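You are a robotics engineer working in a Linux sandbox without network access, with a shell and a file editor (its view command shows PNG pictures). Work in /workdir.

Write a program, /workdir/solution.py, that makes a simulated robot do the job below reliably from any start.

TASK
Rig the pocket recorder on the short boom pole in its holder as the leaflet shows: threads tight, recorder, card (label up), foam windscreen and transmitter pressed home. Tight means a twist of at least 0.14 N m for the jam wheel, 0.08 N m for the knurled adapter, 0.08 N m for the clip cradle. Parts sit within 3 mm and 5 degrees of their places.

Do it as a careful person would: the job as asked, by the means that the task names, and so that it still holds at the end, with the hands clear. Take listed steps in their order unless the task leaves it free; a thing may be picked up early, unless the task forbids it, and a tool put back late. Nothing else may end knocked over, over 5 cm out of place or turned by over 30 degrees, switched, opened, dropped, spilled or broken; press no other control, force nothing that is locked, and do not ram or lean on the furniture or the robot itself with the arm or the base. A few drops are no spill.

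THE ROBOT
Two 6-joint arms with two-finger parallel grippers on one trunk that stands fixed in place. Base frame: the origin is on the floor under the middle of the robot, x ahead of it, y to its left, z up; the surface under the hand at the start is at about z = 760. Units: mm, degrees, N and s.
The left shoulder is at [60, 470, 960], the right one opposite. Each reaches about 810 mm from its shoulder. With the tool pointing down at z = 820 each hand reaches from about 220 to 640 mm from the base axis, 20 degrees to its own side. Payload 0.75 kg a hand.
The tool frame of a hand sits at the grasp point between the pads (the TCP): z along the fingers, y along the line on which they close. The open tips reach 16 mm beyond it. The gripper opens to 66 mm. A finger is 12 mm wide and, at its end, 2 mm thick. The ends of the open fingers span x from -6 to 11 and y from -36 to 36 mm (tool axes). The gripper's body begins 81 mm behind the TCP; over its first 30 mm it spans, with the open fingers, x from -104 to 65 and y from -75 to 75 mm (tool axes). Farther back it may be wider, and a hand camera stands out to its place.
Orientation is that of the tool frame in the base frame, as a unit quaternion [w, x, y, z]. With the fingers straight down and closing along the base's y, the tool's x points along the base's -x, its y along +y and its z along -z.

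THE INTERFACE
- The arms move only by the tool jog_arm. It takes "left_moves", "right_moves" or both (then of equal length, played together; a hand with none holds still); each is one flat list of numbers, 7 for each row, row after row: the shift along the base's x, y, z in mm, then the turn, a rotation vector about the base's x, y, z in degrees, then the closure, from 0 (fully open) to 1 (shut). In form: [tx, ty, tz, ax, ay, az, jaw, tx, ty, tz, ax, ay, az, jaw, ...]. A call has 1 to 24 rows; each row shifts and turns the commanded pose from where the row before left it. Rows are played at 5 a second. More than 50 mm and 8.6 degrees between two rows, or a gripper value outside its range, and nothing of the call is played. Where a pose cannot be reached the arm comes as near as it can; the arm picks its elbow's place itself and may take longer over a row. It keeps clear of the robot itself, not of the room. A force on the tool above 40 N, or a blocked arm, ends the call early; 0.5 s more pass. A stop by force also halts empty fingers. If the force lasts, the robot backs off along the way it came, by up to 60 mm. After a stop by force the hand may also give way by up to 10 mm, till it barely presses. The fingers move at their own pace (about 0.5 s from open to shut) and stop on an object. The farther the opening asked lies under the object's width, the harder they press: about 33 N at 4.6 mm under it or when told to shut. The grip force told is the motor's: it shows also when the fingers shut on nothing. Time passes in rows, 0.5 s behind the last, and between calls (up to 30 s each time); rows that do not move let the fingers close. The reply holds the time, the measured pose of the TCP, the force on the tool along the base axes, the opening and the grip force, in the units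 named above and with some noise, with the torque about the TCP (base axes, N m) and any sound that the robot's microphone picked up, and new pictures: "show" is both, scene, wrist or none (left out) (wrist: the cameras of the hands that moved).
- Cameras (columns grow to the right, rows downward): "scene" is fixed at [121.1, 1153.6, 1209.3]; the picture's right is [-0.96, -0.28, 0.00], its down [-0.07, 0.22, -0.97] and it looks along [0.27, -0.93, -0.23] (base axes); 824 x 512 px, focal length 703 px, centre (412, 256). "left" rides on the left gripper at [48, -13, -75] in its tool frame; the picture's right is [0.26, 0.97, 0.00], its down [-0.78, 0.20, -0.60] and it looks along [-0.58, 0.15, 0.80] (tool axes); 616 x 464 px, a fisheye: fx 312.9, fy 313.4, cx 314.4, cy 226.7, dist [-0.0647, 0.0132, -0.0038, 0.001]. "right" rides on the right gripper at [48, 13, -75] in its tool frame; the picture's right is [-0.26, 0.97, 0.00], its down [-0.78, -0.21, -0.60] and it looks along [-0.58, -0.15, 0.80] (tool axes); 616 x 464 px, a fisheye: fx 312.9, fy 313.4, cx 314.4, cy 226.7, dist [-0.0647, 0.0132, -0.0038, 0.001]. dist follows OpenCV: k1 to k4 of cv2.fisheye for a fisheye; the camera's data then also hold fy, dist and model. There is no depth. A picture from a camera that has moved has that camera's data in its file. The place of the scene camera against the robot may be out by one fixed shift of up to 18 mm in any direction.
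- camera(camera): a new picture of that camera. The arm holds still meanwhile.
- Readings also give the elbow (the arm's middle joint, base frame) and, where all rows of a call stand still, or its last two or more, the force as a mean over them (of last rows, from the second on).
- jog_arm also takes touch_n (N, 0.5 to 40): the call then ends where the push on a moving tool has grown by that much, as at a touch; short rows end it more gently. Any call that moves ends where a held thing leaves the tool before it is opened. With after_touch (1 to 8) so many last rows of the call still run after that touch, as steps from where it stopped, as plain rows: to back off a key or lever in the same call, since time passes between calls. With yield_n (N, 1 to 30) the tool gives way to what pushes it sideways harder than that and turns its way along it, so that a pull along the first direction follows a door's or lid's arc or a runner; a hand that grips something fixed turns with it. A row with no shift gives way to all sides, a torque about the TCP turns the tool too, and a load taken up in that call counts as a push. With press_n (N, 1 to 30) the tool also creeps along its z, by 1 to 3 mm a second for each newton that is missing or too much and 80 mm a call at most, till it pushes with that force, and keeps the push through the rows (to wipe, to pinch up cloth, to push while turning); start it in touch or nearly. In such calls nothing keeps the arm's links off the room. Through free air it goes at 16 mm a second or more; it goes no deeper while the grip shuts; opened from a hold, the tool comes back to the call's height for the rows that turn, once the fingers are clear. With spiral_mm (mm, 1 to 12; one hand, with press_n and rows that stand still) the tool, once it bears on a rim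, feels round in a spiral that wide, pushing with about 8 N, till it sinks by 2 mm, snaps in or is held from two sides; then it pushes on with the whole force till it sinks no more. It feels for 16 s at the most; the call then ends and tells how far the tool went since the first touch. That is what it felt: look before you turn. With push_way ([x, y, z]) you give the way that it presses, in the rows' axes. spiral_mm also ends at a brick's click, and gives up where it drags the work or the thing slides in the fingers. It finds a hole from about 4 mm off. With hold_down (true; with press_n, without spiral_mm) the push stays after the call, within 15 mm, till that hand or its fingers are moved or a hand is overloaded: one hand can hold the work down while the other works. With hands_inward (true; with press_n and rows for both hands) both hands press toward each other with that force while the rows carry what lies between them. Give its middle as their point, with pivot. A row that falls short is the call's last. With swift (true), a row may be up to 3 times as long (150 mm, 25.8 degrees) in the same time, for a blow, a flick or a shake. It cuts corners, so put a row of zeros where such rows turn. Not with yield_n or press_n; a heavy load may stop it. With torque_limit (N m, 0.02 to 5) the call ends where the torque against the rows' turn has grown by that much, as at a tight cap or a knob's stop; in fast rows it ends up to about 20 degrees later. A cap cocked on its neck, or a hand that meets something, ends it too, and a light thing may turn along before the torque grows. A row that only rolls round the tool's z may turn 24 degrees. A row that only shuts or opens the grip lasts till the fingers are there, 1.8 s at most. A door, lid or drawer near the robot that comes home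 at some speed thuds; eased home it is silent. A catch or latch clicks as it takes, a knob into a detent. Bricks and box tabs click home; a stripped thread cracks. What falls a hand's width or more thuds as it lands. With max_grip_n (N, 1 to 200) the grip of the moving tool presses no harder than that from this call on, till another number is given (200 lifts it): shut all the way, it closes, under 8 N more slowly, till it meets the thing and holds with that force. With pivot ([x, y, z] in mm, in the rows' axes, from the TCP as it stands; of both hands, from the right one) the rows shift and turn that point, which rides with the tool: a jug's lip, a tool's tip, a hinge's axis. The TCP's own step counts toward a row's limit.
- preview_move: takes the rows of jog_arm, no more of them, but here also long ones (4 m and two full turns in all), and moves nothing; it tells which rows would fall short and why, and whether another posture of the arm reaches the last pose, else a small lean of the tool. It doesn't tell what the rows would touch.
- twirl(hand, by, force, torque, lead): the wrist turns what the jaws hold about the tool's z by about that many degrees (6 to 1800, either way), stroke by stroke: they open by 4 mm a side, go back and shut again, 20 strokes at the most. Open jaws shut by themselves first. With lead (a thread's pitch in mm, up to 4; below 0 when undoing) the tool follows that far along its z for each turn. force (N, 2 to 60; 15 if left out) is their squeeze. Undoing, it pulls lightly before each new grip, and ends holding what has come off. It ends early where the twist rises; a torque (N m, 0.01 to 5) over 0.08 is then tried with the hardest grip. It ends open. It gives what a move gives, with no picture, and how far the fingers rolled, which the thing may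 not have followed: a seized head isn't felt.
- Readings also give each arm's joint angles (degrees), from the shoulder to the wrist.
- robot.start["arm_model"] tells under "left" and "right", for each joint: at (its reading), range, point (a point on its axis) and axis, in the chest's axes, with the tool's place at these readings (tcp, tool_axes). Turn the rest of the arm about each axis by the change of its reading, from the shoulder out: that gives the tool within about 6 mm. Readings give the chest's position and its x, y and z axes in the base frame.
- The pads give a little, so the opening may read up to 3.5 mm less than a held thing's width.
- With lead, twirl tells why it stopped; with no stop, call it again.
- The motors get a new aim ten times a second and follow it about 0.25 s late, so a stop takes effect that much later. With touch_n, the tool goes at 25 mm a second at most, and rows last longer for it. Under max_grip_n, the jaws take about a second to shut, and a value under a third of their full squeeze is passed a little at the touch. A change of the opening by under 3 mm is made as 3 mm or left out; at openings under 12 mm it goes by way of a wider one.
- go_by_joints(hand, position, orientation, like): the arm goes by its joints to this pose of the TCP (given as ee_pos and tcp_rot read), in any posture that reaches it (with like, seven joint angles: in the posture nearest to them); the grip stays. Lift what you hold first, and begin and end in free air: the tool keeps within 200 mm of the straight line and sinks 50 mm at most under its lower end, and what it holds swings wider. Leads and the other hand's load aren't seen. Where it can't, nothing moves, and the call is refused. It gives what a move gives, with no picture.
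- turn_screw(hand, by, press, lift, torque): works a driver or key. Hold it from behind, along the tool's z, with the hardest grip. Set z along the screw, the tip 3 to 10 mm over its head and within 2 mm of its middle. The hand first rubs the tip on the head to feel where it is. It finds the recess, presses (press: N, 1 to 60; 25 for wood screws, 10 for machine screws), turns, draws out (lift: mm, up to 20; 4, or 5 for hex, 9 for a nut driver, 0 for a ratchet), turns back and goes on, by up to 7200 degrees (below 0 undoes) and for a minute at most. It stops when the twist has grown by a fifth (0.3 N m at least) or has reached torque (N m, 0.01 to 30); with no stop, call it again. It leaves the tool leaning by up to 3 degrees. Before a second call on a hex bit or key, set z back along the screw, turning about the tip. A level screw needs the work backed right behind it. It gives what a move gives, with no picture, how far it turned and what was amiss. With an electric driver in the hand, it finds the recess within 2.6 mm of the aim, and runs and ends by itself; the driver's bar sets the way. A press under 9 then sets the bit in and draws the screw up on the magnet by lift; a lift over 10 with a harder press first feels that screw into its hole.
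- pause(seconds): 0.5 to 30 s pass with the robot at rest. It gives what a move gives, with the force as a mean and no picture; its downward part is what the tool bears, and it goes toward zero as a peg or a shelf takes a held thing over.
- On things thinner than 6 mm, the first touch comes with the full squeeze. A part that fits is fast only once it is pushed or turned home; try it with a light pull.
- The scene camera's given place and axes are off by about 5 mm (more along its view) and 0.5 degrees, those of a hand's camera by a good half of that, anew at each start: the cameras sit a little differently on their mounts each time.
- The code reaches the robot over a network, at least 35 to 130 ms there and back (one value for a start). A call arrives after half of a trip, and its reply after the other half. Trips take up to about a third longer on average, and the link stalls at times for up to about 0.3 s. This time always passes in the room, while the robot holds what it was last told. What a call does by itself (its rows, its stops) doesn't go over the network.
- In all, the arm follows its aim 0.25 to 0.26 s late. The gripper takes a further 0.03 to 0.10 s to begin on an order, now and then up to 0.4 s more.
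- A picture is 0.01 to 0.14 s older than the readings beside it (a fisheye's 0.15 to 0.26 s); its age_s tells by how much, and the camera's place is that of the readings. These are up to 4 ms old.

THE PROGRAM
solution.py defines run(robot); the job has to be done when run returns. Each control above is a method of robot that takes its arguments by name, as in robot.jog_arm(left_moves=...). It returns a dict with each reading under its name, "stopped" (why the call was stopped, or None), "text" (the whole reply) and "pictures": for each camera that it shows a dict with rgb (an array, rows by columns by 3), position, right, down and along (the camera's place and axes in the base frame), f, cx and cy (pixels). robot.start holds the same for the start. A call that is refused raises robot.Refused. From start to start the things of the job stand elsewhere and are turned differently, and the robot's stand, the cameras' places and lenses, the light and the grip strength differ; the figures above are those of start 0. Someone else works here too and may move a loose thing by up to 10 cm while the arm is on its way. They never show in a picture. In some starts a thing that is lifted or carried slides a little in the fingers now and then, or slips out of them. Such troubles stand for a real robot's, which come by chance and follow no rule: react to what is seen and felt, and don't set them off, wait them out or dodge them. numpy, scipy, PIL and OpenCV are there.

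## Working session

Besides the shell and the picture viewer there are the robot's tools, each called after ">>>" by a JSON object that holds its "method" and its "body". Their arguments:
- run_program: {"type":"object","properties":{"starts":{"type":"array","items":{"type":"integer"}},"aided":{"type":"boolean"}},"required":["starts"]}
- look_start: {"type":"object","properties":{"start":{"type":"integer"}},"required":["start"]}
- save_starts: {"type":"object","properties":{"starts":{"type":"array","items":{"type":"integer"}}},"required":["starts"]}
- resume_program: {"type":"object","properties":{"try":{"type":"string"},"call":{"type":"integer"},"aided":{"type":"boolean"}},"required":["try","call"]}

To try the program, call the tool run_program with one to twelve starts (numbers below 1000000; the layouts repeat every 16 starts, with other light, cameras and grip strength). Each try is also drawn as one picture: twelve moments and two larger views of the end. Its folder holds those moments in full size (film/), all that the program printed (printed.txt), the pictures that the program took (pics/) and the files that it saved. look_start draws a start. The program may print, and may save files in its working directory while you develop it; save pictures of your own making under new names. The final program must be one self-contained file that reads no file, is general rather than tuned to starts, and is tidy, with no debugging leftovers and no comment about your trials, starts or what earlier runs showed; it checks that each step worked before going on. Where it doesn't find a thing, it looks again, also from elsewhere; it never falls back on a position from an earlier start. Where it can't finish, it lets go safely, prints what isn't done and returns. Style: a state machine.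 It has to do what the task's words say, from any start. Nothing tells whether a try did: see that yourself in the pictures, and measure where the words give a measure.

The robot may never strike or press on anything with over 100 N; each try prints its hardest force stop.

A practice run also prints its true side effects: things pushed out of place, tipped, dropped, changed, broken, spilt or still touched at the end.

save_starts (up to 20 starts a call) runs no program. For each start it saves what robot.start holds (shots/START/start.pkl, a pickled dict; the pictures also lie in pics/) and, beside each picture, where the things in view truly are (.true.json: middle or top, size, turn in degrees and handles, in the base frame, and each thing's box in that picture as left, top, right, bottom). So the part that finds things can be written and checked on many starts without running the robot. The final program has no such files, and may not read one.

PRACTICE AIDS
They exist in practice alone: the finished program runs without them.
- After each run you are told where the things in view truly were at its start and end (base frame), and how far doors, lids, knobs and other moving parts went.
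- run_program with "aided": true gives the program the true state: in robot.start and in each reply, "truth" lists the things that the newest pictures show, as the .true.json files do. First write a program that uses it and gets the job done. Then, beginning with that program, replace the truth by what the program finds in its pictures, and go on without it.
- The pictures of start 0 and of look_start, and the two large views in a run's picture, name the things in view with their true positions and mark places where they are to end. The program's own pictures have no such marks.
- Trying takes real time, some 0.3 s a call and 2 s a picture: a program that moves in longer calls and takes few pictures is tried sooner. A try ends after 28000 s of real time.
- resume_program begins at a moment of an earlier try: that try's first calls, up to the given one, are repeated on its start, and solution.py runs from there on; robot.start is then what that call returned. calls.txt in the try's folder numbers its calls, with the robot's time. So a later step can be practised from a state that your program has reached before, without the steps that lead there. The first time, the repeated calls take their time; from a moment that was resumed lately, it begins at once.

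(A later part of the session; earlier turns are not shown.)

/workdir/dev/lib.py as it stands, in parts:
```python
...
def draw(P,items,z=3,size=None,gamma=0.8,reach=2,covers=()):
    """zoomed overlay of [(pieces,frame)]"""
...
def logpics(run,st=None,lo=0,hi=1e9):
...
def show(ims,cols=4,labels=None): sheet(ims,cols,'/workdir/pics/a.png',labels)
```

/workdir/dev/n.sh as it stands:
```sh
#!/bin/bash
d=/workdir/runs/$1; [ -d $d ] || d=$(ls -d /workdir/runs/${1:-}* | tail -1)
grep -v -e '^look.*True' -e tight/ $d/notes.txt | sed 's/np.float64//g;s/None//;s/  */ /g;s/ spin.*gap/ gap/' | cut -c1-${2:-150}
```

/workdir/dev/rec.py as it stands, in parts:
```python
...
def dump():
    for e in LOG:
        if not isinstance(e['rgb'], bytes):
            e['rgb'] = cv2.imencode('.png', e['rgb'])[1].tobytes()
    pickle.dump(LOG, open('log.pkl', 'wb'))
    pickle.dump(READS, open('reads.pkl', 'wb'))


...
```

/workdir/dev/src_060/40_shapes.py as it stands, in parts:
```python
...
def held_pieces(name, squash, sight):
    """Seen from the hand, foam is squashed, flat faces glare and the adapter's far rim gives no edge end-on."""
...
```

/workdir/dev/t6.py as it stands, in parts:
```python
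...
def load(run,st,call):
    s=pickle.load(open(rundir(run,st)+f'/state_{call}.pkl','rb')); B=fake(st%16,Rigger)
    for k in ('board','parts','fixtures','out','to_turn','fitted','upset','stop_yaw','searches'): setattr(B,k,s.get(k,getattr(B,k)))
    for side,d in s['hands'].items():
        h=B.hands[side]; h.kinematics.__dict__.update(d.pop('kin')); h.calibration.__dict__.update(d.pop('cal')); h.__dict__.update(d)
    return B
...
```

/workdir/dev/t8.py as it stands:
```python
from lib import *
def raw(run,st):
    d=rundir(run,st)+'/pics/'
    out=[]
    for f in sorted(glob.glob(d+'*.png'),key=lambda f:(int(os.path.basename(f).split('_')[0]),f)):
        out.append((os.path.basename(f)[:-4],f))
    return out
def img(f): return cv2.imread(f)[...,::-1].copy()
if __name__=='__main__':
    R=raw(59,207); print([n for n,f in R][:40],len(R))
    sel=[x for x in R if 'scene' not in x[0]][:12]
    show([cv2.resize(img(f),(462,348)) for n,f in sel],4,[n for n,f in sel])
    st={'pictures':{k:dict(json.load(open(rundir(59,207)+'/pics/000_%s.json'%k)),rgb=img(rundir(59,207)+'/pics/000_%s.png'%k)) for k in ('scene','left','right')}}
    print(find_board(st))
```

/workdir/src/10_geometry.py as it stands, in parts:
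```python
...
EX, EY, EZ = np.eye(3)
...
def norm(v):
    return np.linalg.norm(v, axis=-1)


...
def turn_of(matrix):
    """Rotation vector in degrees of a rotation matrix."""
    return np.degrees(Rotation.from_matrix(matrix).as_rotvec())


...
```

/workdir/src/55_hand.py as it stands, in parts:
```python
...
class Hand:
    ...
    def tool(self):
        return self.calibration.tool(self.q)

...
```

```bash
cd /workdir/dev; ls -lt w*.py | head; cat w2.py; cat w4.py 2>/dev/null
```

```text
-rw-r--r-- 1 agent agent 1331 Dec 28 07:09 w4.py
-rw-r--r-- 1 agent agent  653 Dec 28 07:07 w5.py
-rw-r--r-- 1 agent agent  743 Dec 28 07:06 w3.py
-rw-r--r-- 1 agent agent  909 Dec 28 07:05 w2.py
-rw-r--r-- 1 agent agent 1708 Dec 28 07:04 w1.py
from t8 import *
def oldgain(P,gain):
    green=is_green(P.soft)&(P.hidden==0)
    return (BOARD_GREEN/np.median(P.soft[green],axis=0)).astype(np.float32) if green.sum()>8000 else gain
for run,st in [(59,207),(59,204),(59,200),(59,209)]:
    G={c:[ROOM_GAIN,np.ones(3,np.float32)] for c in('left','right')}; out={c:[] for c in G}
    for n,f in raw(run,st)[3:]:
        c=n.split('_')[1]
        if c=='scene': continue
        P=Picture(dict(json.load(open(f[:-4]+'.json')),rgb=img(f)))
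        o=oldgain(P,G[c][1]); G[c]=[P.balance(G[c][0],0.07 if out[c] else 0.16),o]; out[c].append(np.r_[G[c][0],G[c][1]])
    for c in out:
        a=np.array(out[c]); 
        print(st,c,len(a))
        for k,nm in((0,'new'),(3,'old')):
            print('   ',nm,'g',np.percentile(a[:,k+1],[0,10,50,90,100]),'r/g',np.percentile(a[:,k]/a[:,k+1],[0,10,50,90,100]),'b/g',np.percentile(a[:,k+2]/a[:,k+1],[0,10,50,90,100]))
from t8 import *
# anchors: first hand pictures of each run, raw vs balanced
seen=set()
out=[]
for d in sorted(glob.glob('/workdir/runs/05[2-9]_start*')):
    st=int(d.split('start')[1]); run=int(os.path.basename(d)[:3])
    if not os.path.exists(d+'/pics/000_left.png'): continue
    b=np.array(truth(st%16)['work board']['centre'],float); b[2]=771
    R=raw(run,st)[3:]
    for cam in ('left','right'):
        fs=[f for n,f in R if n.endswith(cam)][:1]
        for f in fs:
            data=dict(json.load(open(f[:-4]+'.json')),rgb=img(f)); res=[]
            for bal in (0,1):
                P=Picture(data); P.frame=told(data); P.frame[:3,3]-=b
                P.hidden=paint(P,finger_pieces(66),P.frame@inverse(MOUNTS[cam]),14) if 'MOUNTS' in globals() else P.hidden
                if bal: P.balance(ROOM_GAIN,0.16)
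                G=GridFit(P,P.frame); ok=G.solve(4)
                G2=GridFit(P,P.frame); m=-1
                if len(G2.points)>=150: G2.orient(True); G2.place(25.); m=G2.choose_cell(4)
                res.append((ok,G.support,m,G.frame))
            out.append((st,cam,res[1][0],res[1][1],res[1][2],res[0][1],res[0][2],norm(small_steps(P.frame,res[1][3])[:3])))
a=np.array([o[2:] for o in out],float); print(np.percentile(a,[0,2,10,50,90,100],axis=0))
for o in out:
    if o[-1]>13 or o[4]<100: print(o)
```

```bash
cd /workdir/dev; ./n.sh 060_start125 170 | awk '/set in the card/{f=1} f' | head -120
```

```text
CHECKPOINT 681 set in the card
find card 239 (array([ -74.8, -281.6, -0.7]), array([0., 0., 1.]), 0.54, 'TRUTH [ 0.3 -1.7 -2.7] tilt 0/0')
squarely 0.52
front 0.7047619047619048
plan card right grip [ 0. 0. -1.] [-1. 0. -0.] 2.1 direct 
refit card [ 2. -0.7 0. -2.3 0.1 0.1] 0.66 1.0 TRUTH [0.3 0.3 0.2] tilt 1/0
take card [ 0.8 1.3 0.6 -0. 0.1 0.2] [-0.4 -0.3 2.3]
inspect card [-0.7 -0.1 -0.1 -0.1 0.8 -0. ] 0.6 0.4 0.9 TRUTH [-0.6 -0.7 0. ] tilt 2/2
inspect card [-0.3 0.2 -0.1 0.3 0.1 0. ] 0.67 0.4 0.9 TRUTH [ 0.4 -0.6 0.9] tilt 90/90
sight [ 1.9 0.3 -0.4 -0. -0. -0. ] 0.45 0.5
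inspect card [ 3.9 -1.3 5.4 -1.9 -3.7 0.5] 0.61 0.26 0.9 TRUTH [-5. -3.4 -0.1] tilt 87/90
sight [ 0.6 0.1 0.2 -0. -0. -0. ] 0.48 0.49
inspect card [-0.8 -0.4 -1. -1.6 -5. -0.9] 0.7 0.31 0.9 TRUTH [-4. -0.8 -0.2] tilt 87/91
sight [-0.2 -0.3 -0.1 -0.1 -0. -0. ] 0.37 0.42
near 721 [ 0.5 0.1 29.7 -1. -1. 0.1] F [-1. -2.5 0.3] 0.9
enter 0 0 722 [-1.3 0.3 25. -0.9 -0.1 0.1] F [-5.4 -3.3 0.6] 0.9
enter 0 0 723 [-1.2 0.8 25.1 -0.9 -0.1 -0.2] F [-1.5 0. 1.3] 0.9
enter 0.45 0 724 [ 0.6 0.9 25. -0.9 -0.6 -0.3] F [-1.4 -2.1 1.5] 0.9
enter 1.5 0 725 [ 0.5 1. 24.9 -0.9 -0.6 -0.3] F [-3.9 -2.5 1.1] 0.9
enter 1.5 1 726 [ 0.8 0.3 24.6 -1. -0.8 0.2] F [-3.3 -0.7 2.1] 0.9
enter 1.5 2 727 [-0.4 -1.3 23.6 -1.5 -0.5 -0.2] F [-1.8 -0.6 0.5] 0.9
enter 1.5 2 728 [-0.1 -1.3 22.8 -1.4 -0.5 0.2] F [-1.5 0.5 -1.3] 0.9
enter 1.5 2 729 [-1.7 -1.3 22.8 -1.4 -0.3 -0.3] F [-3.6 -1. -0.8] 0.9
enter 2.1 1 730 [-1.4 -1.3 22.5 -1.4 -0.4 0.1] F [-5.6 -0.8 -1.4] 0.9
enter 2.1 0 731 [-1.2 -1.3 22.5 -1.3 -0.5 0.1] F [-5.1 -1. 1.1] 0.9
enter 2.1 0 732 [-1.2 -1.3 22.5 -1.3 -0.5 0.1] F [-2.3 1.2 -2.4] 0.9
inspect card [ 2. -0.1 0.1 -0.2 -2.3 -0.3] 0.73 0.28 0.9 TRUTH [-4. -2.9 -0. ] tilt 89/93
sight [-0.4 0. -0. 0. -0. 0. ] 0.29 0.44
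TROUBLE 737 set in the card the card did not go into its place 
 TRUE recorder card [388.0, -181.0, 919.0] 99.0 93
CHECKPOINT 738 set in the card
look 87 call 742 right False [ 0.1 0.2 0.1 0. -0. -0. ]
inspect card [ 0. 0.1 -0.1 0.1 -0.3 -0.1] 0.64 0.27 0.9 TRUTH [-4. 3.1 0.9] tilt 89/85
 call 749 jog_arm ['heard: thud']
recorder [ 0.1 -1.2 0.6 -0.3 -0.2 -0. ] -176.2 0.67 stack [76.7 0.5] 0.72
TROUBLE 755 set in the card no hand can turn the cradle 
 TRUE recorder card [403.0, -198.0, 782.0] -68.0 90
CHECKPOINT 760 set in the card
TROUBLE 760 set in the card no hand can turn the cradle 
 TRUE recorder card [403.0, -198.0, 782.0] -68.0 90
CHECKPOINT 765 set in the card
TROUBLE 765 set in the card no hand can turn the cradle 
 TRUE recorder card [403.0, -198.0, 782.0] -68.0 90
CHECKPOINT 770 set in the card
TROUBLE 770 set in the card no hand can turn the cradle 
 TRUE recorder card [403.0, -198.0, 782.0] -68.0 90
CHECKPOINT 775 set in the card
TROUBLE 775 set in the card no hand can turn the cradle 
 TRUE recorder card [403.0, -198.0, 782.0] -68.0 90
CHECKPOINT 780 set in the card
TROUBLE 780 set in the card no hand can turn the cradle 
 TRUE recorder card [403.0, -198.0, 782.0] -68.0 90
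CHECKPOINT 785 set in the card
TROUBLE 785 set in the card no hand can turn the cradle 
 TRUE recorder card [403.0, -198.0, 782.0] -68.0 90
CHECKPOINT 790 set in the card
TROUBLE 790 set in the card no hand can turn the cradle 
 TRUE recorder card [403.0, -198.0, 782.0] -68.0 90
CHECKPOINT 795 set in the card
TROUBLE 795 set in the card no hand can turn the cradle 
```

```bash
cd /workdir/dev; sed -i 's/05\[2-9\]_start/0[56][02-9]_start/; s/P.balance(ROOM_GAIN,0.16)/P.balance(ROOM_GAIN,0.25)/; s/for bal in (0,1)/for bal in (1,1)/' w4.py; timeout 560 python w4.py 2>&1 | tail -20
```

```text
 [   1.   1216.    180.   1216.    180.      5.55]
 [   1.   1534.6   281.   1534.6   281.     11.  ]
 [   1.   2000.    326.   2000.    326.     25.79]]
(60, 'left', True, 818, np.int64(280), 818, np.int64(280), np.float64(22.899544214474417))
(64, 'left', True, 1081, np.int64(97), 1081, np.int64(97), np.float64(17.883108162388947))
(64, 'right', True, 1401, np.int64(95), 1401, np.int64(95), np.float64(5.280896740122856))
(67, 'right', True, 1118, np.int64(88), 1118, np.int64(88), np.float64(10.69417175795975))
(71, 'left', True, 1083, np.int64(97), 1083, np.int64(97), np.float64(5.220240305901388))
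(76, 'left', True, 819, np.int64(306), 819, np.int64(306), np.float64(21.330306599350457))
(92, 'left', True, 758, np.int64(295), 758, np.int64(295), np.float64(17.01031566573626))
(100, 'left', True, 1277, np.int64(98), 1277, np.int64(98), np.float64(3.1615876073155986))
(103, 'left', True, 1044, np.int64(61), 1044, np.int64(61), np.float64(8.91888897231486))
(108, 'left', True, 754, np.int64(216), 754, np.int64(216), np.float64(25.790919556840624))
(112, 'left', True, 1123, np.int64(154), 1123, np.int64(154), np.float64(13.336775166228984))
(112, 'right', True, 1341, np.int64(97), 1341, np.int64(97), np.float64(3.836827986409988))
(119, 'left', True, 1207, np.int64(91), 1207, np.int64(91), np.float64(2.08230760987253))
(204, 'left', True, 1346, np.int64(201), 1346, np.int64(201), np.float64(24.551198718117405))
(124, 'left', True, 639, np.int64(301), 639, np.int64(301), np.float64(17.91993555715503))
(127, 'left', False, 0, -1, 0, -1, np.float64(0.0))
(204, 'left', True, 1345, np.int64(193), 1345, np.int64(193), np.float64(24.866375569330444))
```

```bash
cd /workdir/dev; cat ../src/45_fitting.py; grep -n "def held_pieces" -A28 ../src/*.py; grep -n '"card"' ../src/40_shapes.py; cat t6.py
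```

```text
# ----------------------------------------------------------------------------------------------------------------------
# Fitting shapes to pictures
# ----------------------------------------------------------------------------------------------------------------------
def step_up(value, low, high):
    return np.clip((value - low) / (high - low), 0.0, 1.0)


def tint_share(colour, tint):
    """How well colours (scaled so that the board has its usual green) match a tint, from 0 to 1."""
    red, green, blue = np.moveaxis(np.log(colour + 4.0), -1, 0)
    grey = (1 - step_up(green - np.maximum(red, blue), 0.07, 0.16)) * (1 - step_up(np.abs(red - blue), 0.25, 0.45))
    if tint == "red":
        return step_up(red - green, 0.15, 0.4) * step_up(blue - green, -0.5, -0.25)
    if tint == "brass":
        return step_up(green - blue, 0.33, 0.6) * step_up(green - red, -0.45, -0.3)
    if tint in ("yellow", "glaring yellow"):
        glare = step_up(np.minimum(red, green), 5.2, 5.4)
        return np.maximum(tint_share(colour, "brass"), glare * (0.5 if tint == "yellow" else 1.0))
    if tint == "glaring blue":
        return step_up(blue - red, 0.05, 0.2) * step_up(blue - green, -0.02, 0.08)
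    if tint == "blue":
        return step_up(blue - red, 0.25, 0.5) * step_up(blue - green, 0.0, 0.15)
    if tint == "pale":
        return 0.3 * step_up(green, 3.2, 3.8) + 0.7 * grey * step_up(green, 3.6, 4.2)
    if tint == "steel":
        return 0.3 + 0.7 * grey
    if tint == "dark":
        return np.maximum(1 - step_up(green, 4.0, 5.0), 0.6 * grey * (1 - step_up(green, 5.0, 5.3)))
    if tint == "bright":
        return step_up(green, 4.0, 5.0)
    return np.ones_like(red)


def dense(polygon, eye, spacing):
    """Points along a closed polygon, so many radians apart as seen from a point, and the directions there."""
    sides, sights = np.roll(polygon, -1, axis=0) - polygon, unit(polygon - eye)
    lengths = norm(np.roll(sights, -1, axis=0) - sights) + 1e-9
    ends = np.cumsum(lengths)
    places = np.arange(max(8, int(ends[-1] / spacing))) + 0.5
    places *= ends[-1] / len(places)
    index = np.searchsorted(ends, places)
    return polygon[index] + sides[index] * (1.0 - (ends[index] - places) / lengths[index])[:, None], unit(sides[index])


def paint(picture, pieces, frame, grow=0):
    """Mask of the pixels that solid pieces cover."""
    mask = np.zeros(picture.hidden.shape, np.uint8)
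    eye = apply(inverse(frame), picture.frame[:3, 3])
    for piece in pieces:
        if piece.facing is None:
            outline = piece.outline(eye)
            sides = np.roll(outline, -1, axis=0) - outline
            points = (outline[:, None] + sides[:, None] * np.linspace(0, 1, 6, endpoint=False)[:, None]).reshape(-1, 3)
            cv2.fillPoly(mask, [picture.pixels(apply(frame, points)).round().astype(np.int32)], 1)
    return cv2.dilate(mask, np.ones((2 * grow + 1, 2 * grow + 1), np.uint8))


class Edges:
    """The visible outline of a shape in one picture, and the edges that the picture shows near it."""

    def __init__(self, picture, pieces, frame, reach, covers=()):
        eye = apply(inverse(frame), picture.frame[:3, 3])
        points, ways, owners = [np.zeros((0, 3))], [np.zeros((0, 3))], [np.zeros(0, int)]
        for index, piece in enumerate(pieces):
            outline = piece.outline(eye)
            if len(outline) < 3 or piece.tint is None:
                continue
            spots, along = dense(outline, eye, 2.5 / picture.focal[0])
            free = np.ones(len(spots), bool)
            for other in pieces:
                if other is not piece and other.facing is None:
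                    free &= ~other.covers(eye, spots, -0.3)
            points.append(spots[free])
            ways.append(along[free])
            owners.append(np.full(free.sum(), index))
        points, ways, owners = np.vstack(points), np.vstack(ways), np.concatenate(owners)
        self.whole = len(points)
        self.picture, self.count = picture, 0
        if not self.whole:
            return
        world = apply(frame, points)
        pixels = picture.pixels(world)
        free = picture.shows(pixels) & (world[:, 2] > -0.5)
        for others, place in covers:
            back = inverse(place)
            for other in others:
                if other.facing is None:
                    free &= ~other.covers(apply(back, picture.frame[:3, 3]), apply(back, world), 0.5)
        self.points, self.owners, self.pixels = points[free], owners[free], pixels[free]
        self.count = int(free.sum())
        if not self.count:
            return
        tangent = unit(picture.pixels(apply(frame, self.points + 0.1 * ways[free])) - self.pixels)
        self.normals = np.stack([tangent[:, 1], -tangent[:, 0]], axis=1)
        self.search(pieces, tangent, reach)

    def search(self, pieces, tangent, reach):
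        steps = np.arange(-reach - 2.0, reach + 2.01, 0.5)
        line = self.pixels[:, None] + steps[:, None] * self.normals[:, None]
        colour = sum(self.picture.sample(self.picture.soft, line + k * tangent[:, None]) for k in (-1, 0, 1)) / 3
        share = np.ones(colour.shape[:2])
        plain = np.zeros(self.count, bool)
        for index in np.unique(self.owners):
            mine = self.owners == index
            share[mine] = tint_share(colour[mine], pieces[index].tint)
            plain[mine] = pieces[index].tint == "any"
        level = np.sqrt(colour)
        change = norm(level[:, 5:-3] - level[:, 3:-5])
        inside, outside = share[:, :-8], share[:, 8:]
        fitting = np.where(plain[:, None], 1.0, inside * (1.0 - 0.75 * outside))
        peak = np.zeros(change.shape, bool)
        peak[:, 1:-1] = (change[:, 1:-1] >= change[:, :-2]) & (change[:, 1:-1] > change[:, 2:])
        strength = peak * np.minimum(np.sqrt(change / 1.2), 1.3) * step_up(change, 0.1, 0.3) * fitting
        strength *= self.picture.sample(self.picture.hidden, line[:, 4:-4], cv2.INTER_NEAREST) == 0
        best = np.clip((strength * np.exp(-(steps[4:-4] / reach) ** 2)).argmax(axis=1), 1, change.shape[1] - 2)
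        rows = np.arange(self.count)
        before, here, after = (change[rows, best + k] for k in (-1, 0, 1))
        self.offset = steps[4:-4][best] + 0.25 * np.clip((before - after) / (before - 2 * here + after - 1e-6), -1, 1)
        self.strength = np.minimum(strength[rows, best], 1.0)

    def slopes(self, frame):
        """Pixels that each point moves outward for a shift (mm) or turn (degrees) in the shape's own axes."""
        moves = np.concatenate([np.broadcast_to(np.eye(3), (self.count, 3, 3)),
                                np.radians(np.cross(np.eye(3), self.points[:, None]))], axis=1)
        pixels = self.picture.pixels(apply(frame, self.points[:, None] + 0.05 * moves))
        return ((pixels - self.pixels[:, None]) * self.normals[:, None]).sum(axis=2) / 0.05


class Fit:
    """A shape's pose from one or more pictures. `spread` is the 6 x 6 covariance of the guess in the shape's axes."""

    def __init__(self, pictures, pieces, guess, spread, reaches=(10, 7, 5, 3, 2, 2), covers=()):
        self.frame, self.spread, self.quality, self.seen, self.count = guess, spread, 0.0, 0.0, 0
        prior = np.linalg.inv(spread)
        for reach in reaches:
            views = [Edges(picture, pieces, self.frame, reach, covers) for picture in pictures]
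            views = [view for view in views if view.count >= 8]
            if not views:
                self.quality = self.seen = 0.0
                return
            slope = np.vstack([view.slopes(self.frame) for view in views])
            offset = np.concatenate([view.offset for view in views])
            strength = np.concatenate([view.strength for view in views])
            away, step = step_to(guess, self.frame), np.zeros(6)
            for scale in (0.8 * reach, 0.5 * reach, 0.35 * reach, 0.35 * reach):
                weight = strength / (1 + ((offset - slope @ step) / scale) ** 2) ** 2 / (0.35 * reach + 0.3) ** 2
                information = (slope * weight[:, None]).T @ slope + prior
                step = np.linalg.solve(information, (slope * weight[:, None]).T @ offset - prior @ away)
            self.frame, self.spread = nudged(self.frame, step), np.linalg.inv(information)
            self.quality = float(np.mean(np.minimum(2 * strength, 1.0) * np.exp(-(offset - slope @ step) ** 2)))
            self.seen = max(view.count / view.whole for view in views)
            self.count = len(offset)

    @property
    def support(self):
        """For choosing between fits that show different amounts of their outline."""
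        return (self.quality - 0.35) * self.count


def loose(shift, turning):
    """Covariance from spreads along and about a shape's axes."""
    return np.diag(np.r_[np.broadcast_to(shift, 3), np.broadcast_to(turning, 3)].astype(float) ** 2)


def loose_in_world(frame, shift, turning, centre=None):
    """The same from spreads along and about the outer axes, with turns about a given centre."""
    change = np.eye(6)
    if centre is not None:
        change[:3, 3:] = np.radians(np.cross(np.eye(3), frame[:3, 3] - centre)).T
    change = np.kron(np.eye(2), frame[:3, :3].T) @ change
    return change @ loose(shift, turning) @ change.T
../src/40_shapes.py:134:def held_pieces(name, squash, sight):
../src/40_shapes.py-135-    """Seen from the hand, foam is squashed, flat faces glare and the adapter's far rim gives no edge end-on."""
../src/40_shapes.py-136-    if name in ("card", "transmitter"):
../src/40_shapes.py-137-        return [Piece(SHAPES[name][0].points, "glaring " + SHAPES[name][0].tint)] + SHAPES[name][1:]
../src/40_shapes.py-138-    if name == "foam":
../src/40_shapes.py-139-        return moved(SHAPES[name], np.diag(np.r_[1.0 - squash, 1.0]))
../src/40_shapes.py-140-    if name == "adapter" and abs(sight[2]) > 0.75:
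../src/40_shapes.py-141-        return [Piece(SHAPES[name][0].points, None)] + SHAPES[name][1:]
../src/40_shapes.py-142-    return SHAPES[name]
../src/40_shapes.py-143-
../src/40_shapes.py-144-
../src/40_shapes.py-145-def finger_pieces(gap):
../src/40_shapes.py-146-    return [Piece((points + (0, gap / 2, 0)) * (1, side, 1), "dark") for points in FINGER for side in (-1, 1)]
117:    "card": [Piece([(x, y, z) for x, z in ((-12, 0), (8, 0), (12, 4), (12, 32), (-12, 32)) for y in (-1.05, 1.05)],
126:WIDTHS = {"wheel": 47.0, "adapter": 18.0, "cradle": 58.4, "recorder": 52.0, "card": 2.1, "foam": 58.0,
136:    if name in ("card", "transmitter"):
from t4 import *
def load(run,st,call):
    s=pickle.load(open(rundir(run,st)+f'/state_{call}.pkl','rb')); B=fake(st%16,Rigger)
    for k in ('board','parts','fixtures','out','to_turn','fitted','upset','stop_yaw','searches'): setattr(B,k,s.get(k,getattr(B,k)))
    for side,d in s['hands'].items():
        h=B.hands[side]; h.kinematics.__dict__.update(d.pop('kin')); h.calibration.__dict__.update(d.pop('cal')); h.__dict__.update(d)
    return B
if __name__=='__main__':
    B=load(41,11,951)
    for f,h in B.fixtures: print(f[:3,3],h)
    print(B.parts['card']); print({k:v[:3,3] for k,v in B.parts.items()})
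    tools,cost=grips('card'); ways,wo=ways_of(B,'card')
    for h in B.hands.values():
        print(h.side,B.ease_of_taking(h,'card',B.parts['card'][None],tools,2.1)[0].round(1)); print(B.ease(h,ways[None]@tools[:,None,None],10,B.boxes('card',*wo))[:,0].round(1))
```

```bash
cd /workdir/dev; cat > t46.py <<'E'
from lib import *
L=logpics(60,125,695,745); ims=[];lab=[]
H=[(P,L[i+1].e['seat'] if i+1<len(L) else P.e['seat']) for i,P in enumerate(L) if P.e['load']=='card']
for P,seat in H:
    pieces=held_pieces('card',0,EZ)
    ims.append(draw(P,[(pieces,P.tool@seat)],size=340)); lab.append(P.e['call']); print(P.e['call'],seat[:3,3],turn_of(seat[:3,:3]))
for P,seat in H[:4]:
    ims.append(cv2.resize(P.rgb[:,76:540],(340,340))); lab.append(P.e['call'])
show(ims,4,lab)
E
python t46.py
```

```text
704 [ 3.61 -0.13 40.46] [   0.02 -179.25   -0.52]
708 [ 3.9   0.1  40.54] [  -0.01 -179.12   -0.12]
711 [-0.13 -1.14 35.2 ] [  0.86 177.11   3.05]
717 [ 0.65 -1.59 36.19] [ -0.46 172.02   5.33]
737 [-1.28 -1.72 35.8 ] [ -0.77 169.68   5.55]
742 [-1.28 -1.72 35.8 ] [ -0.77 169.68   5.55]
```

View /workdir/pics/a.png

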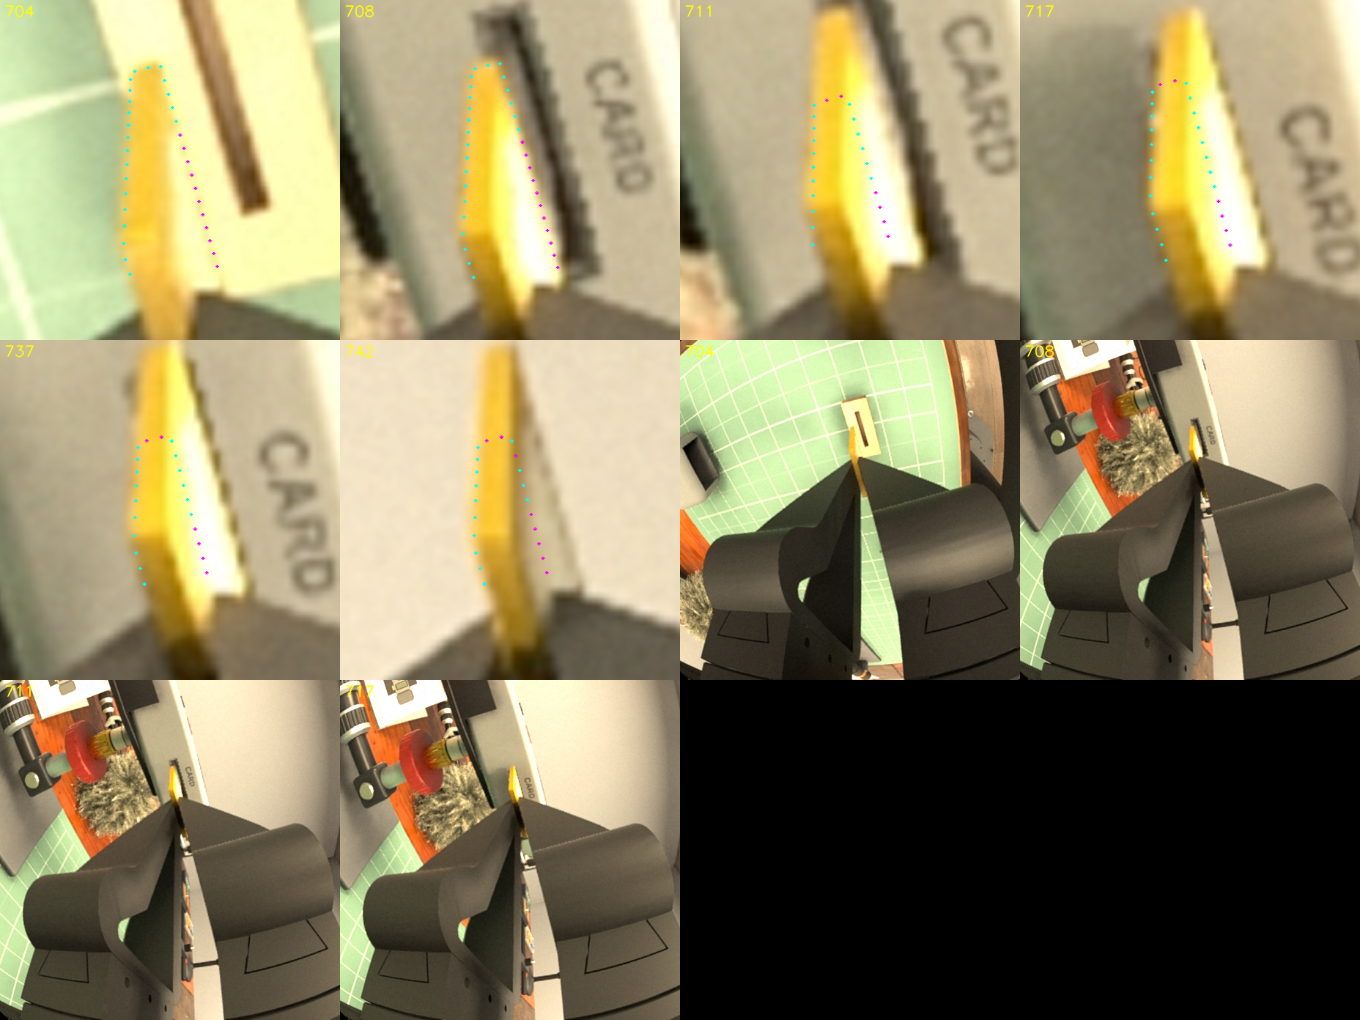

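```bash
cd /workdir/dev; sed -n 1,133p ../src/40_shapes.py; grep -B1 "inspect card" ../runs/060_start125/notes.txt | grep -v '^--' | cut -c1-150 | head -12; grep -h "inspect card" ../runs/0[56][0-9]_*/notes.txt | python -c "
import sys,re,numpy as np
n=0
for l in sys.stdin:
    v=re.findall(r'\[([^\]]*)\]',l)
    if len(v)<2: continue
    s=np.array(v[0].split(),float); t=np.array(v[1].split(),float); n+=1
    if np.linalg.norm(t)>3.2 or np.linalg.norm(s[:3])>3.5: print(re.sub(' +',' ',l.strip()))
print(n)"
```

```text
# ----------------------------------------------------------------------------------------------------------------------
# Shapes of the parts, as convex pieces and flat marks
# ----------------------------------------------------------------------------------------------------------------------
def corners(x, y, z):
    return np.array([(a, b, c) for a in x for b in y for c in z], float)


def rounded(x, y, z, radius):
    """Points on a box with rounded edges."""
    ways = unit(corners((0, 1, 2.4), (0, 1, 2.4), (0, 1, 2.4))[1:])
    low, high = np.array([x, y, z], float).T
    signs = corners((-1, 1), (-1, 1), (-1, 1))
    centres = (low + high) / 2 + signs * ((high - low) / 2 - radius)
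    return np.unique((centres[:, None] + radius * signs[:, None] * ways).reshape(-1, 3).round(3), axis=0)


def ring(radius, centre, axis=2, count=32):
    angle = np.linspace(0, 2 * np.pi, count, endpoint=False)
    circle = np.stack([np.cos(angle), np.sin(angle), 0 * angle], axis=1)
    return radius * np.roll(circle, (axis + 1) % 3, axis=1) + centre


def lathe(*profile):
    """Points of a body of revolution about z, from (radius, height) pairs."""
    return np.vstack([ring(radius, (0, 0, height)) for radius, height in profile])


class Piece:
    """A convex solid, or with `facing` a flat mark that shows from one side. `tint` names its colour, if it has one."""

    def __init__(self, points, tint, facing=None):
        self.points, self.tint, self.facing = np.asarray(points, float), tint, facing
        self.centre = self.points.mean(axis=0)
        if facing is None:
            hull = ConvexHull(self.points)
            self.points = self.points[hull.vertices]
            self.planes = np.unique(hull.equations.round(4), axis=0)

    def outline(self, eye):
        """The corners of the outline as seen from a point, counter-clockwise."""
        view = unit(self.centre - eye)
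        if self.facing is not None and view @ self.facing > -0.2:
            return self.points[:0]
        side = unit(np.cross(view, EX if abs(view[0]) < 0.8 else EY))
        local = (self.points - eye) @ np.column_stack([side, np.cross(view, side), view])
        spots = local[:, :2] / np.maximum(local[:, 2:], 1.0)
        return self.points[cv2.convexHull((1000 * spots).astype(np.float32), returnPoints=False)[:, 0]]

    def covers(self, eye, points, margin):
        """Which points lie within or behind this solid, grown by a margin."""
        start = self.planes[:, :3] @ eye + self.planes[:, 3] - margin
        rate = (points - eye) @ self.planes[:, :3].T
        with np.errstate(divide="ignore", invalid="ignore"):
            crossing = -start / rate
        enter = np.where(rate < 0, crossing, 0.0).max(axis=1)
        leave = np.where(rate > 0, crossing, 1.0).min(axis=1)
        return enter < np.minimum(leave, 1.0)


def moved(pieces, frame):
    return [Piece(apply(frame, piece.points), piece.tint, None if piece.facing is None else frame[:3, :3] @ piece.facing)
            for piece in pieces]


def mirrored(points):
    points = np.array(points, float)
    return np.vstack([points, points * (-1, 1, 1)])


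def slab(outline, low, high):
    return np.array([(x, y, z) for x, y in outline for z in (low, high)], float)


WHEEL_HEIGHT, ADAPTER_BODY, ADAPTER_HEIGHT = 9.2, 16.8, 23.6
STUD_SHOULDER, STUD_TOP = 85.7, 101.2
CRADLE_FLOOR = 19.5
SLOT = np.array([26.0, 23.4, 16.1])
JACK = np.array([0.0, -55.1, 18.2])
MOUTH = np.array([20.3, 11.2, 0.0])
CLIPPED_CORNER = np.array([10.7, 0.0, 1.3])

SHAPES = {
    # Origin on the board, below the stud.
    "stud": [Piece(lathe((4.8, STUD_SHOULDER), (4.8, STUD_TOP)), "any"),
             Piece(lathe((8.5, 56.4), (8.5, STUD_SHOULDER - 0.7), (7.8, STUD_SHOULDER)), "any"),
             Piece(ring(4.7, (0, 0, STUD_TOP)), "any", EZ),
             Piece(rounded((-10.5, 10.5), (-13.7, 13.7), (28.4, 56.4), 3.5), "dark")],
    "holder": [Piece(corners((-54.5, 54.5), (-54, 310), (0, 8)), "dark"),
               Piece(np.vstack([ring(16, (0, y, 42.5), axis=1) for y in (225, 375)]), "dark"),
               Piece(np.vstack([ring(12, (0, y, 42.5), axis=1) for y in (-13, 225)]), "dark"),
               Piece(lathe((8.5, 8), (8.5, STUD_TOP)), "any")],
    # Origin in the middle of the lower face.
    "wheel": [Piece(lathe((22.9, 0), (23.95, 1), (23.95, WHEEL_HEIGHT - 1), (22.9, WHEEL_HEIGHT)), "red"),
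              Piece(ring(4.9, (0, 0, WHEEL_HEIGHT)), "any", EZ), Piece(ring(4.9, (0, 0, 0)), "any", -EZ)],
    # Origin in the mouth of the bore, z toward the screw.
    "adapter": [Piece(lathe((8.5, 0), (9.1, 0.6), (9.1, ADAPTER_BODY - 0.6), (8.5, ADAPTER_BODY)), "brass"),
                Piece(lathe((3.0, ADAPTER_BODY), (3.0, ADAPTER_HEIGHT)), "steel"),
                Piece(ring(4.8, (0, 0, 0)), "dark", -EZ), Piece(ring(8.9, (0, 0, ADAPTER_BODY)), "glaring yellow", EZ)],
    # Origin in the mouth of the threaded boss, y toward the nose.
    "cradle": [Piece(mirrored(slab([(29.2, -49.6), (29.2, -16), (16.5, 42), (15.2, 44.3), (12.3, 45.5)],
                                   CRADLE_FLOOR - 3.5, CRADLE_FLOOR)), "dark"),
               Piece(corners((27.2, 29.2), (-49.6, -16), (CRADLE_FLOOR - 3.5, 38.5)), "dark"),
               Piece(corners((-27.2, -29.2), (-49.6, -16), (CRADLE_FLOOR - 3.5, 38.5)), "dark"),
               Piece(corners((-29.2, 29.2), (-49.6, -47.4), (CRADLE_FLOOR - 3.5, CRADLE_FLOOR + 4)), "dark"),
               Piece(lathe((10, 0), (10, CRADLE_FLOOR - 3)), "dark")],
    # Origin in the middle of the underside, y toward the microphones.
    "recorder": [Piece(rounded((-26, 26), (-55.1, 55.1), (0, 30.2), 3.9), "pale"),
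                 Piece(corners((-19.5, 19.5), (55, 59.5), (4, 26)), "dark"),
                 Piece(corners((-19, 19), (59.5, 80), (5, 25)), None),
                 Piece(corners((-20.9, 20.9), (13.6, 41.3), (30.4,)), "dark", EZ),
                 Piece(corners((-18.3, 18.3), (16.2, 38.8), (30.5,)), "bright", EZ),
                 Piece(ring(6.5, (0, -3.75, 30.5)), "red", EZ),
                 Piece(SLOT + corners((0.1,), (-13.5, 13.5), (-2.3, 2.3)), "dark", EX),
                 Piece(ring(2.2, JACK - 0.1 * EY, axis=1), "dark", -EY)]
    + [Piece(ring(4.1, (x, -21.85, 30.5)), "dark", EZ) for x in (-14.05, 0, 14.05)],
    # Origin in the middle of the leading edge, which goes in along -z; the label faces +y.
    "card": [Piece([(x, y, z) for x, z in ((-12, 0), (8, 0), (12, 4), (12, 32), (-12, 32)) for y in (-1.05, 1.05)],
                   "yellow")],
    # Origin in the middle of the mouth, which goes on along -z.
    "foam": [Piece(rounded((-29.1, 29.1), (-21.2, 21.2), (0, 48), 11.9), "pale"),
             Piece(MOUTH * corners((-1, 1), (-1, 1), (0,)), "dark", -EZ)],
    # Origin at the tip of the plug, which goes in along -z.
    "transmitter": [Piece(rounded((-10, 10), (-8.1, 8.1), (13.8, 53.9), 2.3), "blue"),
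                    Piece(lathe((0.8, 0), (1.6, 1.5), (1.6, 13.8)), "steel")],
}
WIDTHS = {"wheel": 47.0, "adapter": 18.0, "cradle": 58.4, "recorder": 52.0, "card": 2.1, "foam": 58.0,
          "transmitter": 20.0}
FINGER = [np.array([(-0.8, 0, 14.8), (8.8, 0, 14.8), (-0.8, 1.8, 14.8), (8.8, 1.8, 14.8), (-27.2, 7.5, -57.6),
                    (21, 5, -37), (19.2, 25, -37), (-27.2, 26, -57.6)]),
          np.vstack([ring(8.3, (19.6, y, -49.8), axis=1, count=12) for y in (5.7, 26.5)]),
          corners((-27, 24), (6, 30), (-56, -81))]


   tight/wide 0.6 0.6 0.4 [-0.1  0.   0.   0.   0.  -0.1]
inspect card [-0.7 -0.1 -0.1 -0.1  0.8 -0. ] 0.6 0.4 0.9 TRUTH [-0.6 -0.7  0. ] tilt 2/2
   tight/wide 0.67 0.71 0.41 [-0.3  0.1 -0.3  0.2  0.7 -0.1]
inspect card [-0.3  0.2 -0.1  0.3  0.1  0. ] 0.67 0.4 0.9 TRUTH [ 0.4 -0.6  0.9] tilt 90/90
   tight/wide 0.52 0.61 0.26 [ 4.3 -1.3  5.5 -2.  -4.2  0.6]
inspect card [ 3.9 -1.3  5.4 -1.9 -3.7  0.5] 0.61 0.26 0.9 TRUTH [-5.  -3.4 -0.1] tilt 87/90
   tight/wide 0.59 0.7 0.31 [-0.2 -0.2 -0.9 -1.6 -5.4 -1. ]
inspect card [-0.8 -0.4 -1.  -1.6 -5.  -0.9] 0.7 0.31 0.9 TRUTH [-4.  -0.8 -0.2] tilt 87/91
   tight/wide 0.63 0.73 0.28 [ 0.9 -0.1  0.  -0.1 -1.5 -0.2]
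inspect card [ 2.  -0.1  0.1 -0.2 -2.3 -0.3] 0.73 0.28 0.9 TRUTH [-4.  -2.9 -0. ] tilt 89/93
   tight/wide 0.64 0.68 0.22 [ 1.6 -0.8 -0.2 -1.   2.1  0.3]
inspect card [ 0.   0.1 -0.1  0.1 -0.3 -0.1] 0.64 0.27 0.9 TRUTH [-4.   3.1  0.9] tilt 89/85
inspect card [-0.3 0.1 -0.1 0.1 -0. -0.1] 0.84 0.37 0.9 TRUTH [ 3.2 -0.9 0.8] tilt 89/90
inspect card [-0.1 0.2 -0. 0.4 -0.4 0. ] 0.66 0.4 0.9 TRUTH [ 3.6 -0.5 1.2] tilt 90/90
inspect card [ 2.3 -0.6 -2.7 -0.5 -1.8 -0. ] 0.68 0.38 0.7 TRUTH [-0.1 0.8 -2.7] tilt 3/1
inspect card [-0.4 0. 0. 0.1 0.7 0.1] 0.84 0.41 0.7 TRUTH [ 3. -1. 0.7] tilt 90/90
inspect card [ 1. -0.4 2.4 -1.2 -3.1 -1.1] 0.73 0.41 0.9 TRUTH [-0.9 -1.3 3. ] tilt 3/2
inspect card [ 0.1 -0.2 -3.5 -0.2 0.7 0.1] 0.72 0.29 0.7 TRUTH [-0. -0.3 -4.1] tilt 0/1
inspect card [-0.6 0.4 -0. 0.4 0.7 -0. ] 0.95 0.32 0.7 TRUTH [3.6 0.3 0.9] tilt 89/90
inspect card [ 0.1 -0. 0. 0. -0.3 -0. ] 0.92 0.3 0.7 TRUTH [3.6 0.2 0.4] tilt 89/89
inspect card [-0.3 0.4 0. 0.4 0.2 0.1] 0.84 0.32 0.7 TRUTH [3.2 0.4 0.4] tilt 90/90
inspect card [ 0. -0.3 0.1 -0. -0.1 0.1] 0.98 0.14 0.7 TRUTH [3.5 0.2 0.1] tilt 89/89
inspect card [-0.7 0.7 -3.5 1.2 0.8 0.1] 0.81 0.29 1.0 TRUTH [-0.5 -1.1 -3.4] tilt 2/0
inspect card [-0. -0.8 -0.6 -1.4 1. -0.4] 0.9 0.29 1.0 TRUTH [ 3.2 -0.5 0.7] tilt 88/88
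inspect card [ 0.2 0.7 0.2 1.1 -0.7 0.1] 0.89 0.29 1.0 TRUTH [ 3.6 -0.4 0.5] tilt 90/89
inspect card [ 0.2 -0.4 -0.1 -0.6 -0.4 -0. ] 0.87 0.28 1.0 TRUTH [ 3.4 -0.7 0.6] tilt 89/89
inspect card [-0.8 -0.1 0. -0. 0.4 -0. ] 0.87 0.13 1.0 TRUTH [4.1 0.2 0.5] tilt 89/89
inspect card [ 2.7 -0.1 -3.3 -0.2 0.8 -0.2] 0.65 0.41 1.0 TRUTH [-0.2 0.6 -3.3] tilt 1/1
inspect card [ 0.1 0.1 -0.1 0. -0.3 -0.2] 0.88 0.42 1.0 TRUTH [ 3.1 -1.4 0.8] tilt 89/90
inspect card [-0.6 -0.1 -0. -0.2 1.1 -0.2] 0.95 0.43 1.0 TRUTH [ 3.5 -1.4 0.4] tilt 90/90
inspect card [ 0. -0. -0.1 -0.1 0.1 -0. ] 0.75 0.43 1.0 TRUTH [ 3.7 -0.8 0.3] tilt 89/90
inspect card [-0.2 -0.3 0.1 0.1 -0.3 0.1] 0.97 0.19 1.0 TRUTH [ 3.1 -1.5 0.2] tilt 89/90
inspect card [ 0.7 0.5 0. 0.3 -0.6 0. ] 0.91 0.42 1.0 TRUTH [ 3.1 -1.5 0.2] tilt 89/90
inspect card [-0.3 -0.1 -0. -0.2 0.8 -0. ] 0.7 0.43 1.0 TRUTH [ 3.4 -1.6 1.1] tilt 90/90
inspect card [-0.7 -0.3 -0. -0.1 0.3 0.1] 0.92 0.19 1.0 TRUTH [ 3.6 -1.1 0.5] tilt 90/90
inspect card [-3.5 1.6 -1.5 2.8 6.1 0.3] 0.77 0.52 1.0 TRUTH [3.4 2.2 1.6] tilt 92/90
inspect card [ 0.2 -0.2 0.2 0. 0.1 0. ] 0.96 0.2 1.0 TRUTH [2.7 2.3 1.6] tilt 89/88
inspect card [ 3.9 -1.3 5.4 -1.9 -3.7 0.5] 0.61 0.26 0.9 TRUTH [-5. -3.4 -0.1] tilt 87/90
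inspect card [-0.8 -0.4 -1. -1.6 -5. -0.9] 0.7 0.31 0.9 TRUTH [-4. -0.8 -0.2] tilt 87/91
inspect card [ 2. -0.1 0.1 -0.2 -2.3 -0.3] 0.73 0.28 0.9 TRUTH [-4. -2.9 -0. ] tilt 89/93
inspect card [ 0. 0.1 -0.1 0.1 -0.3 -0.1] 0.64 0.27 0.9 TRUTH [-4. 3.1 0.9] tilt 89/85
469
```

```bash
cd /workdir/dev; rm starts.pkl; cat > t47.py <<'E'
from lib import *
D=[]
for d in sorted(glob.glob('/workdir/runs/0[56][0-9]_start*')):
    if not os.path.exists(d+'/log.pkl'): continue
    L=pickle.load(open(d+'/log.pkl','rb'))
    if not L or 'gain' not in L[0]: continue
    n=0
    for i,e in enumerate(L):
        n=n+1 if e['load']=='card' and e['gap']<3 else 0
        if 1<=n<=4 and i+1<len(L):
            t=[t for t in e.get('truth') or [] if t['name']=='recorder card']
            D.append(dict(e,truth=t,after=L[i+1]['seat'],run=os.path.basename(d),n=n))
pickle.dump(D,open('cards.pkl','wb')); print(len(D))
E
python t47.py
```

```text
353
```

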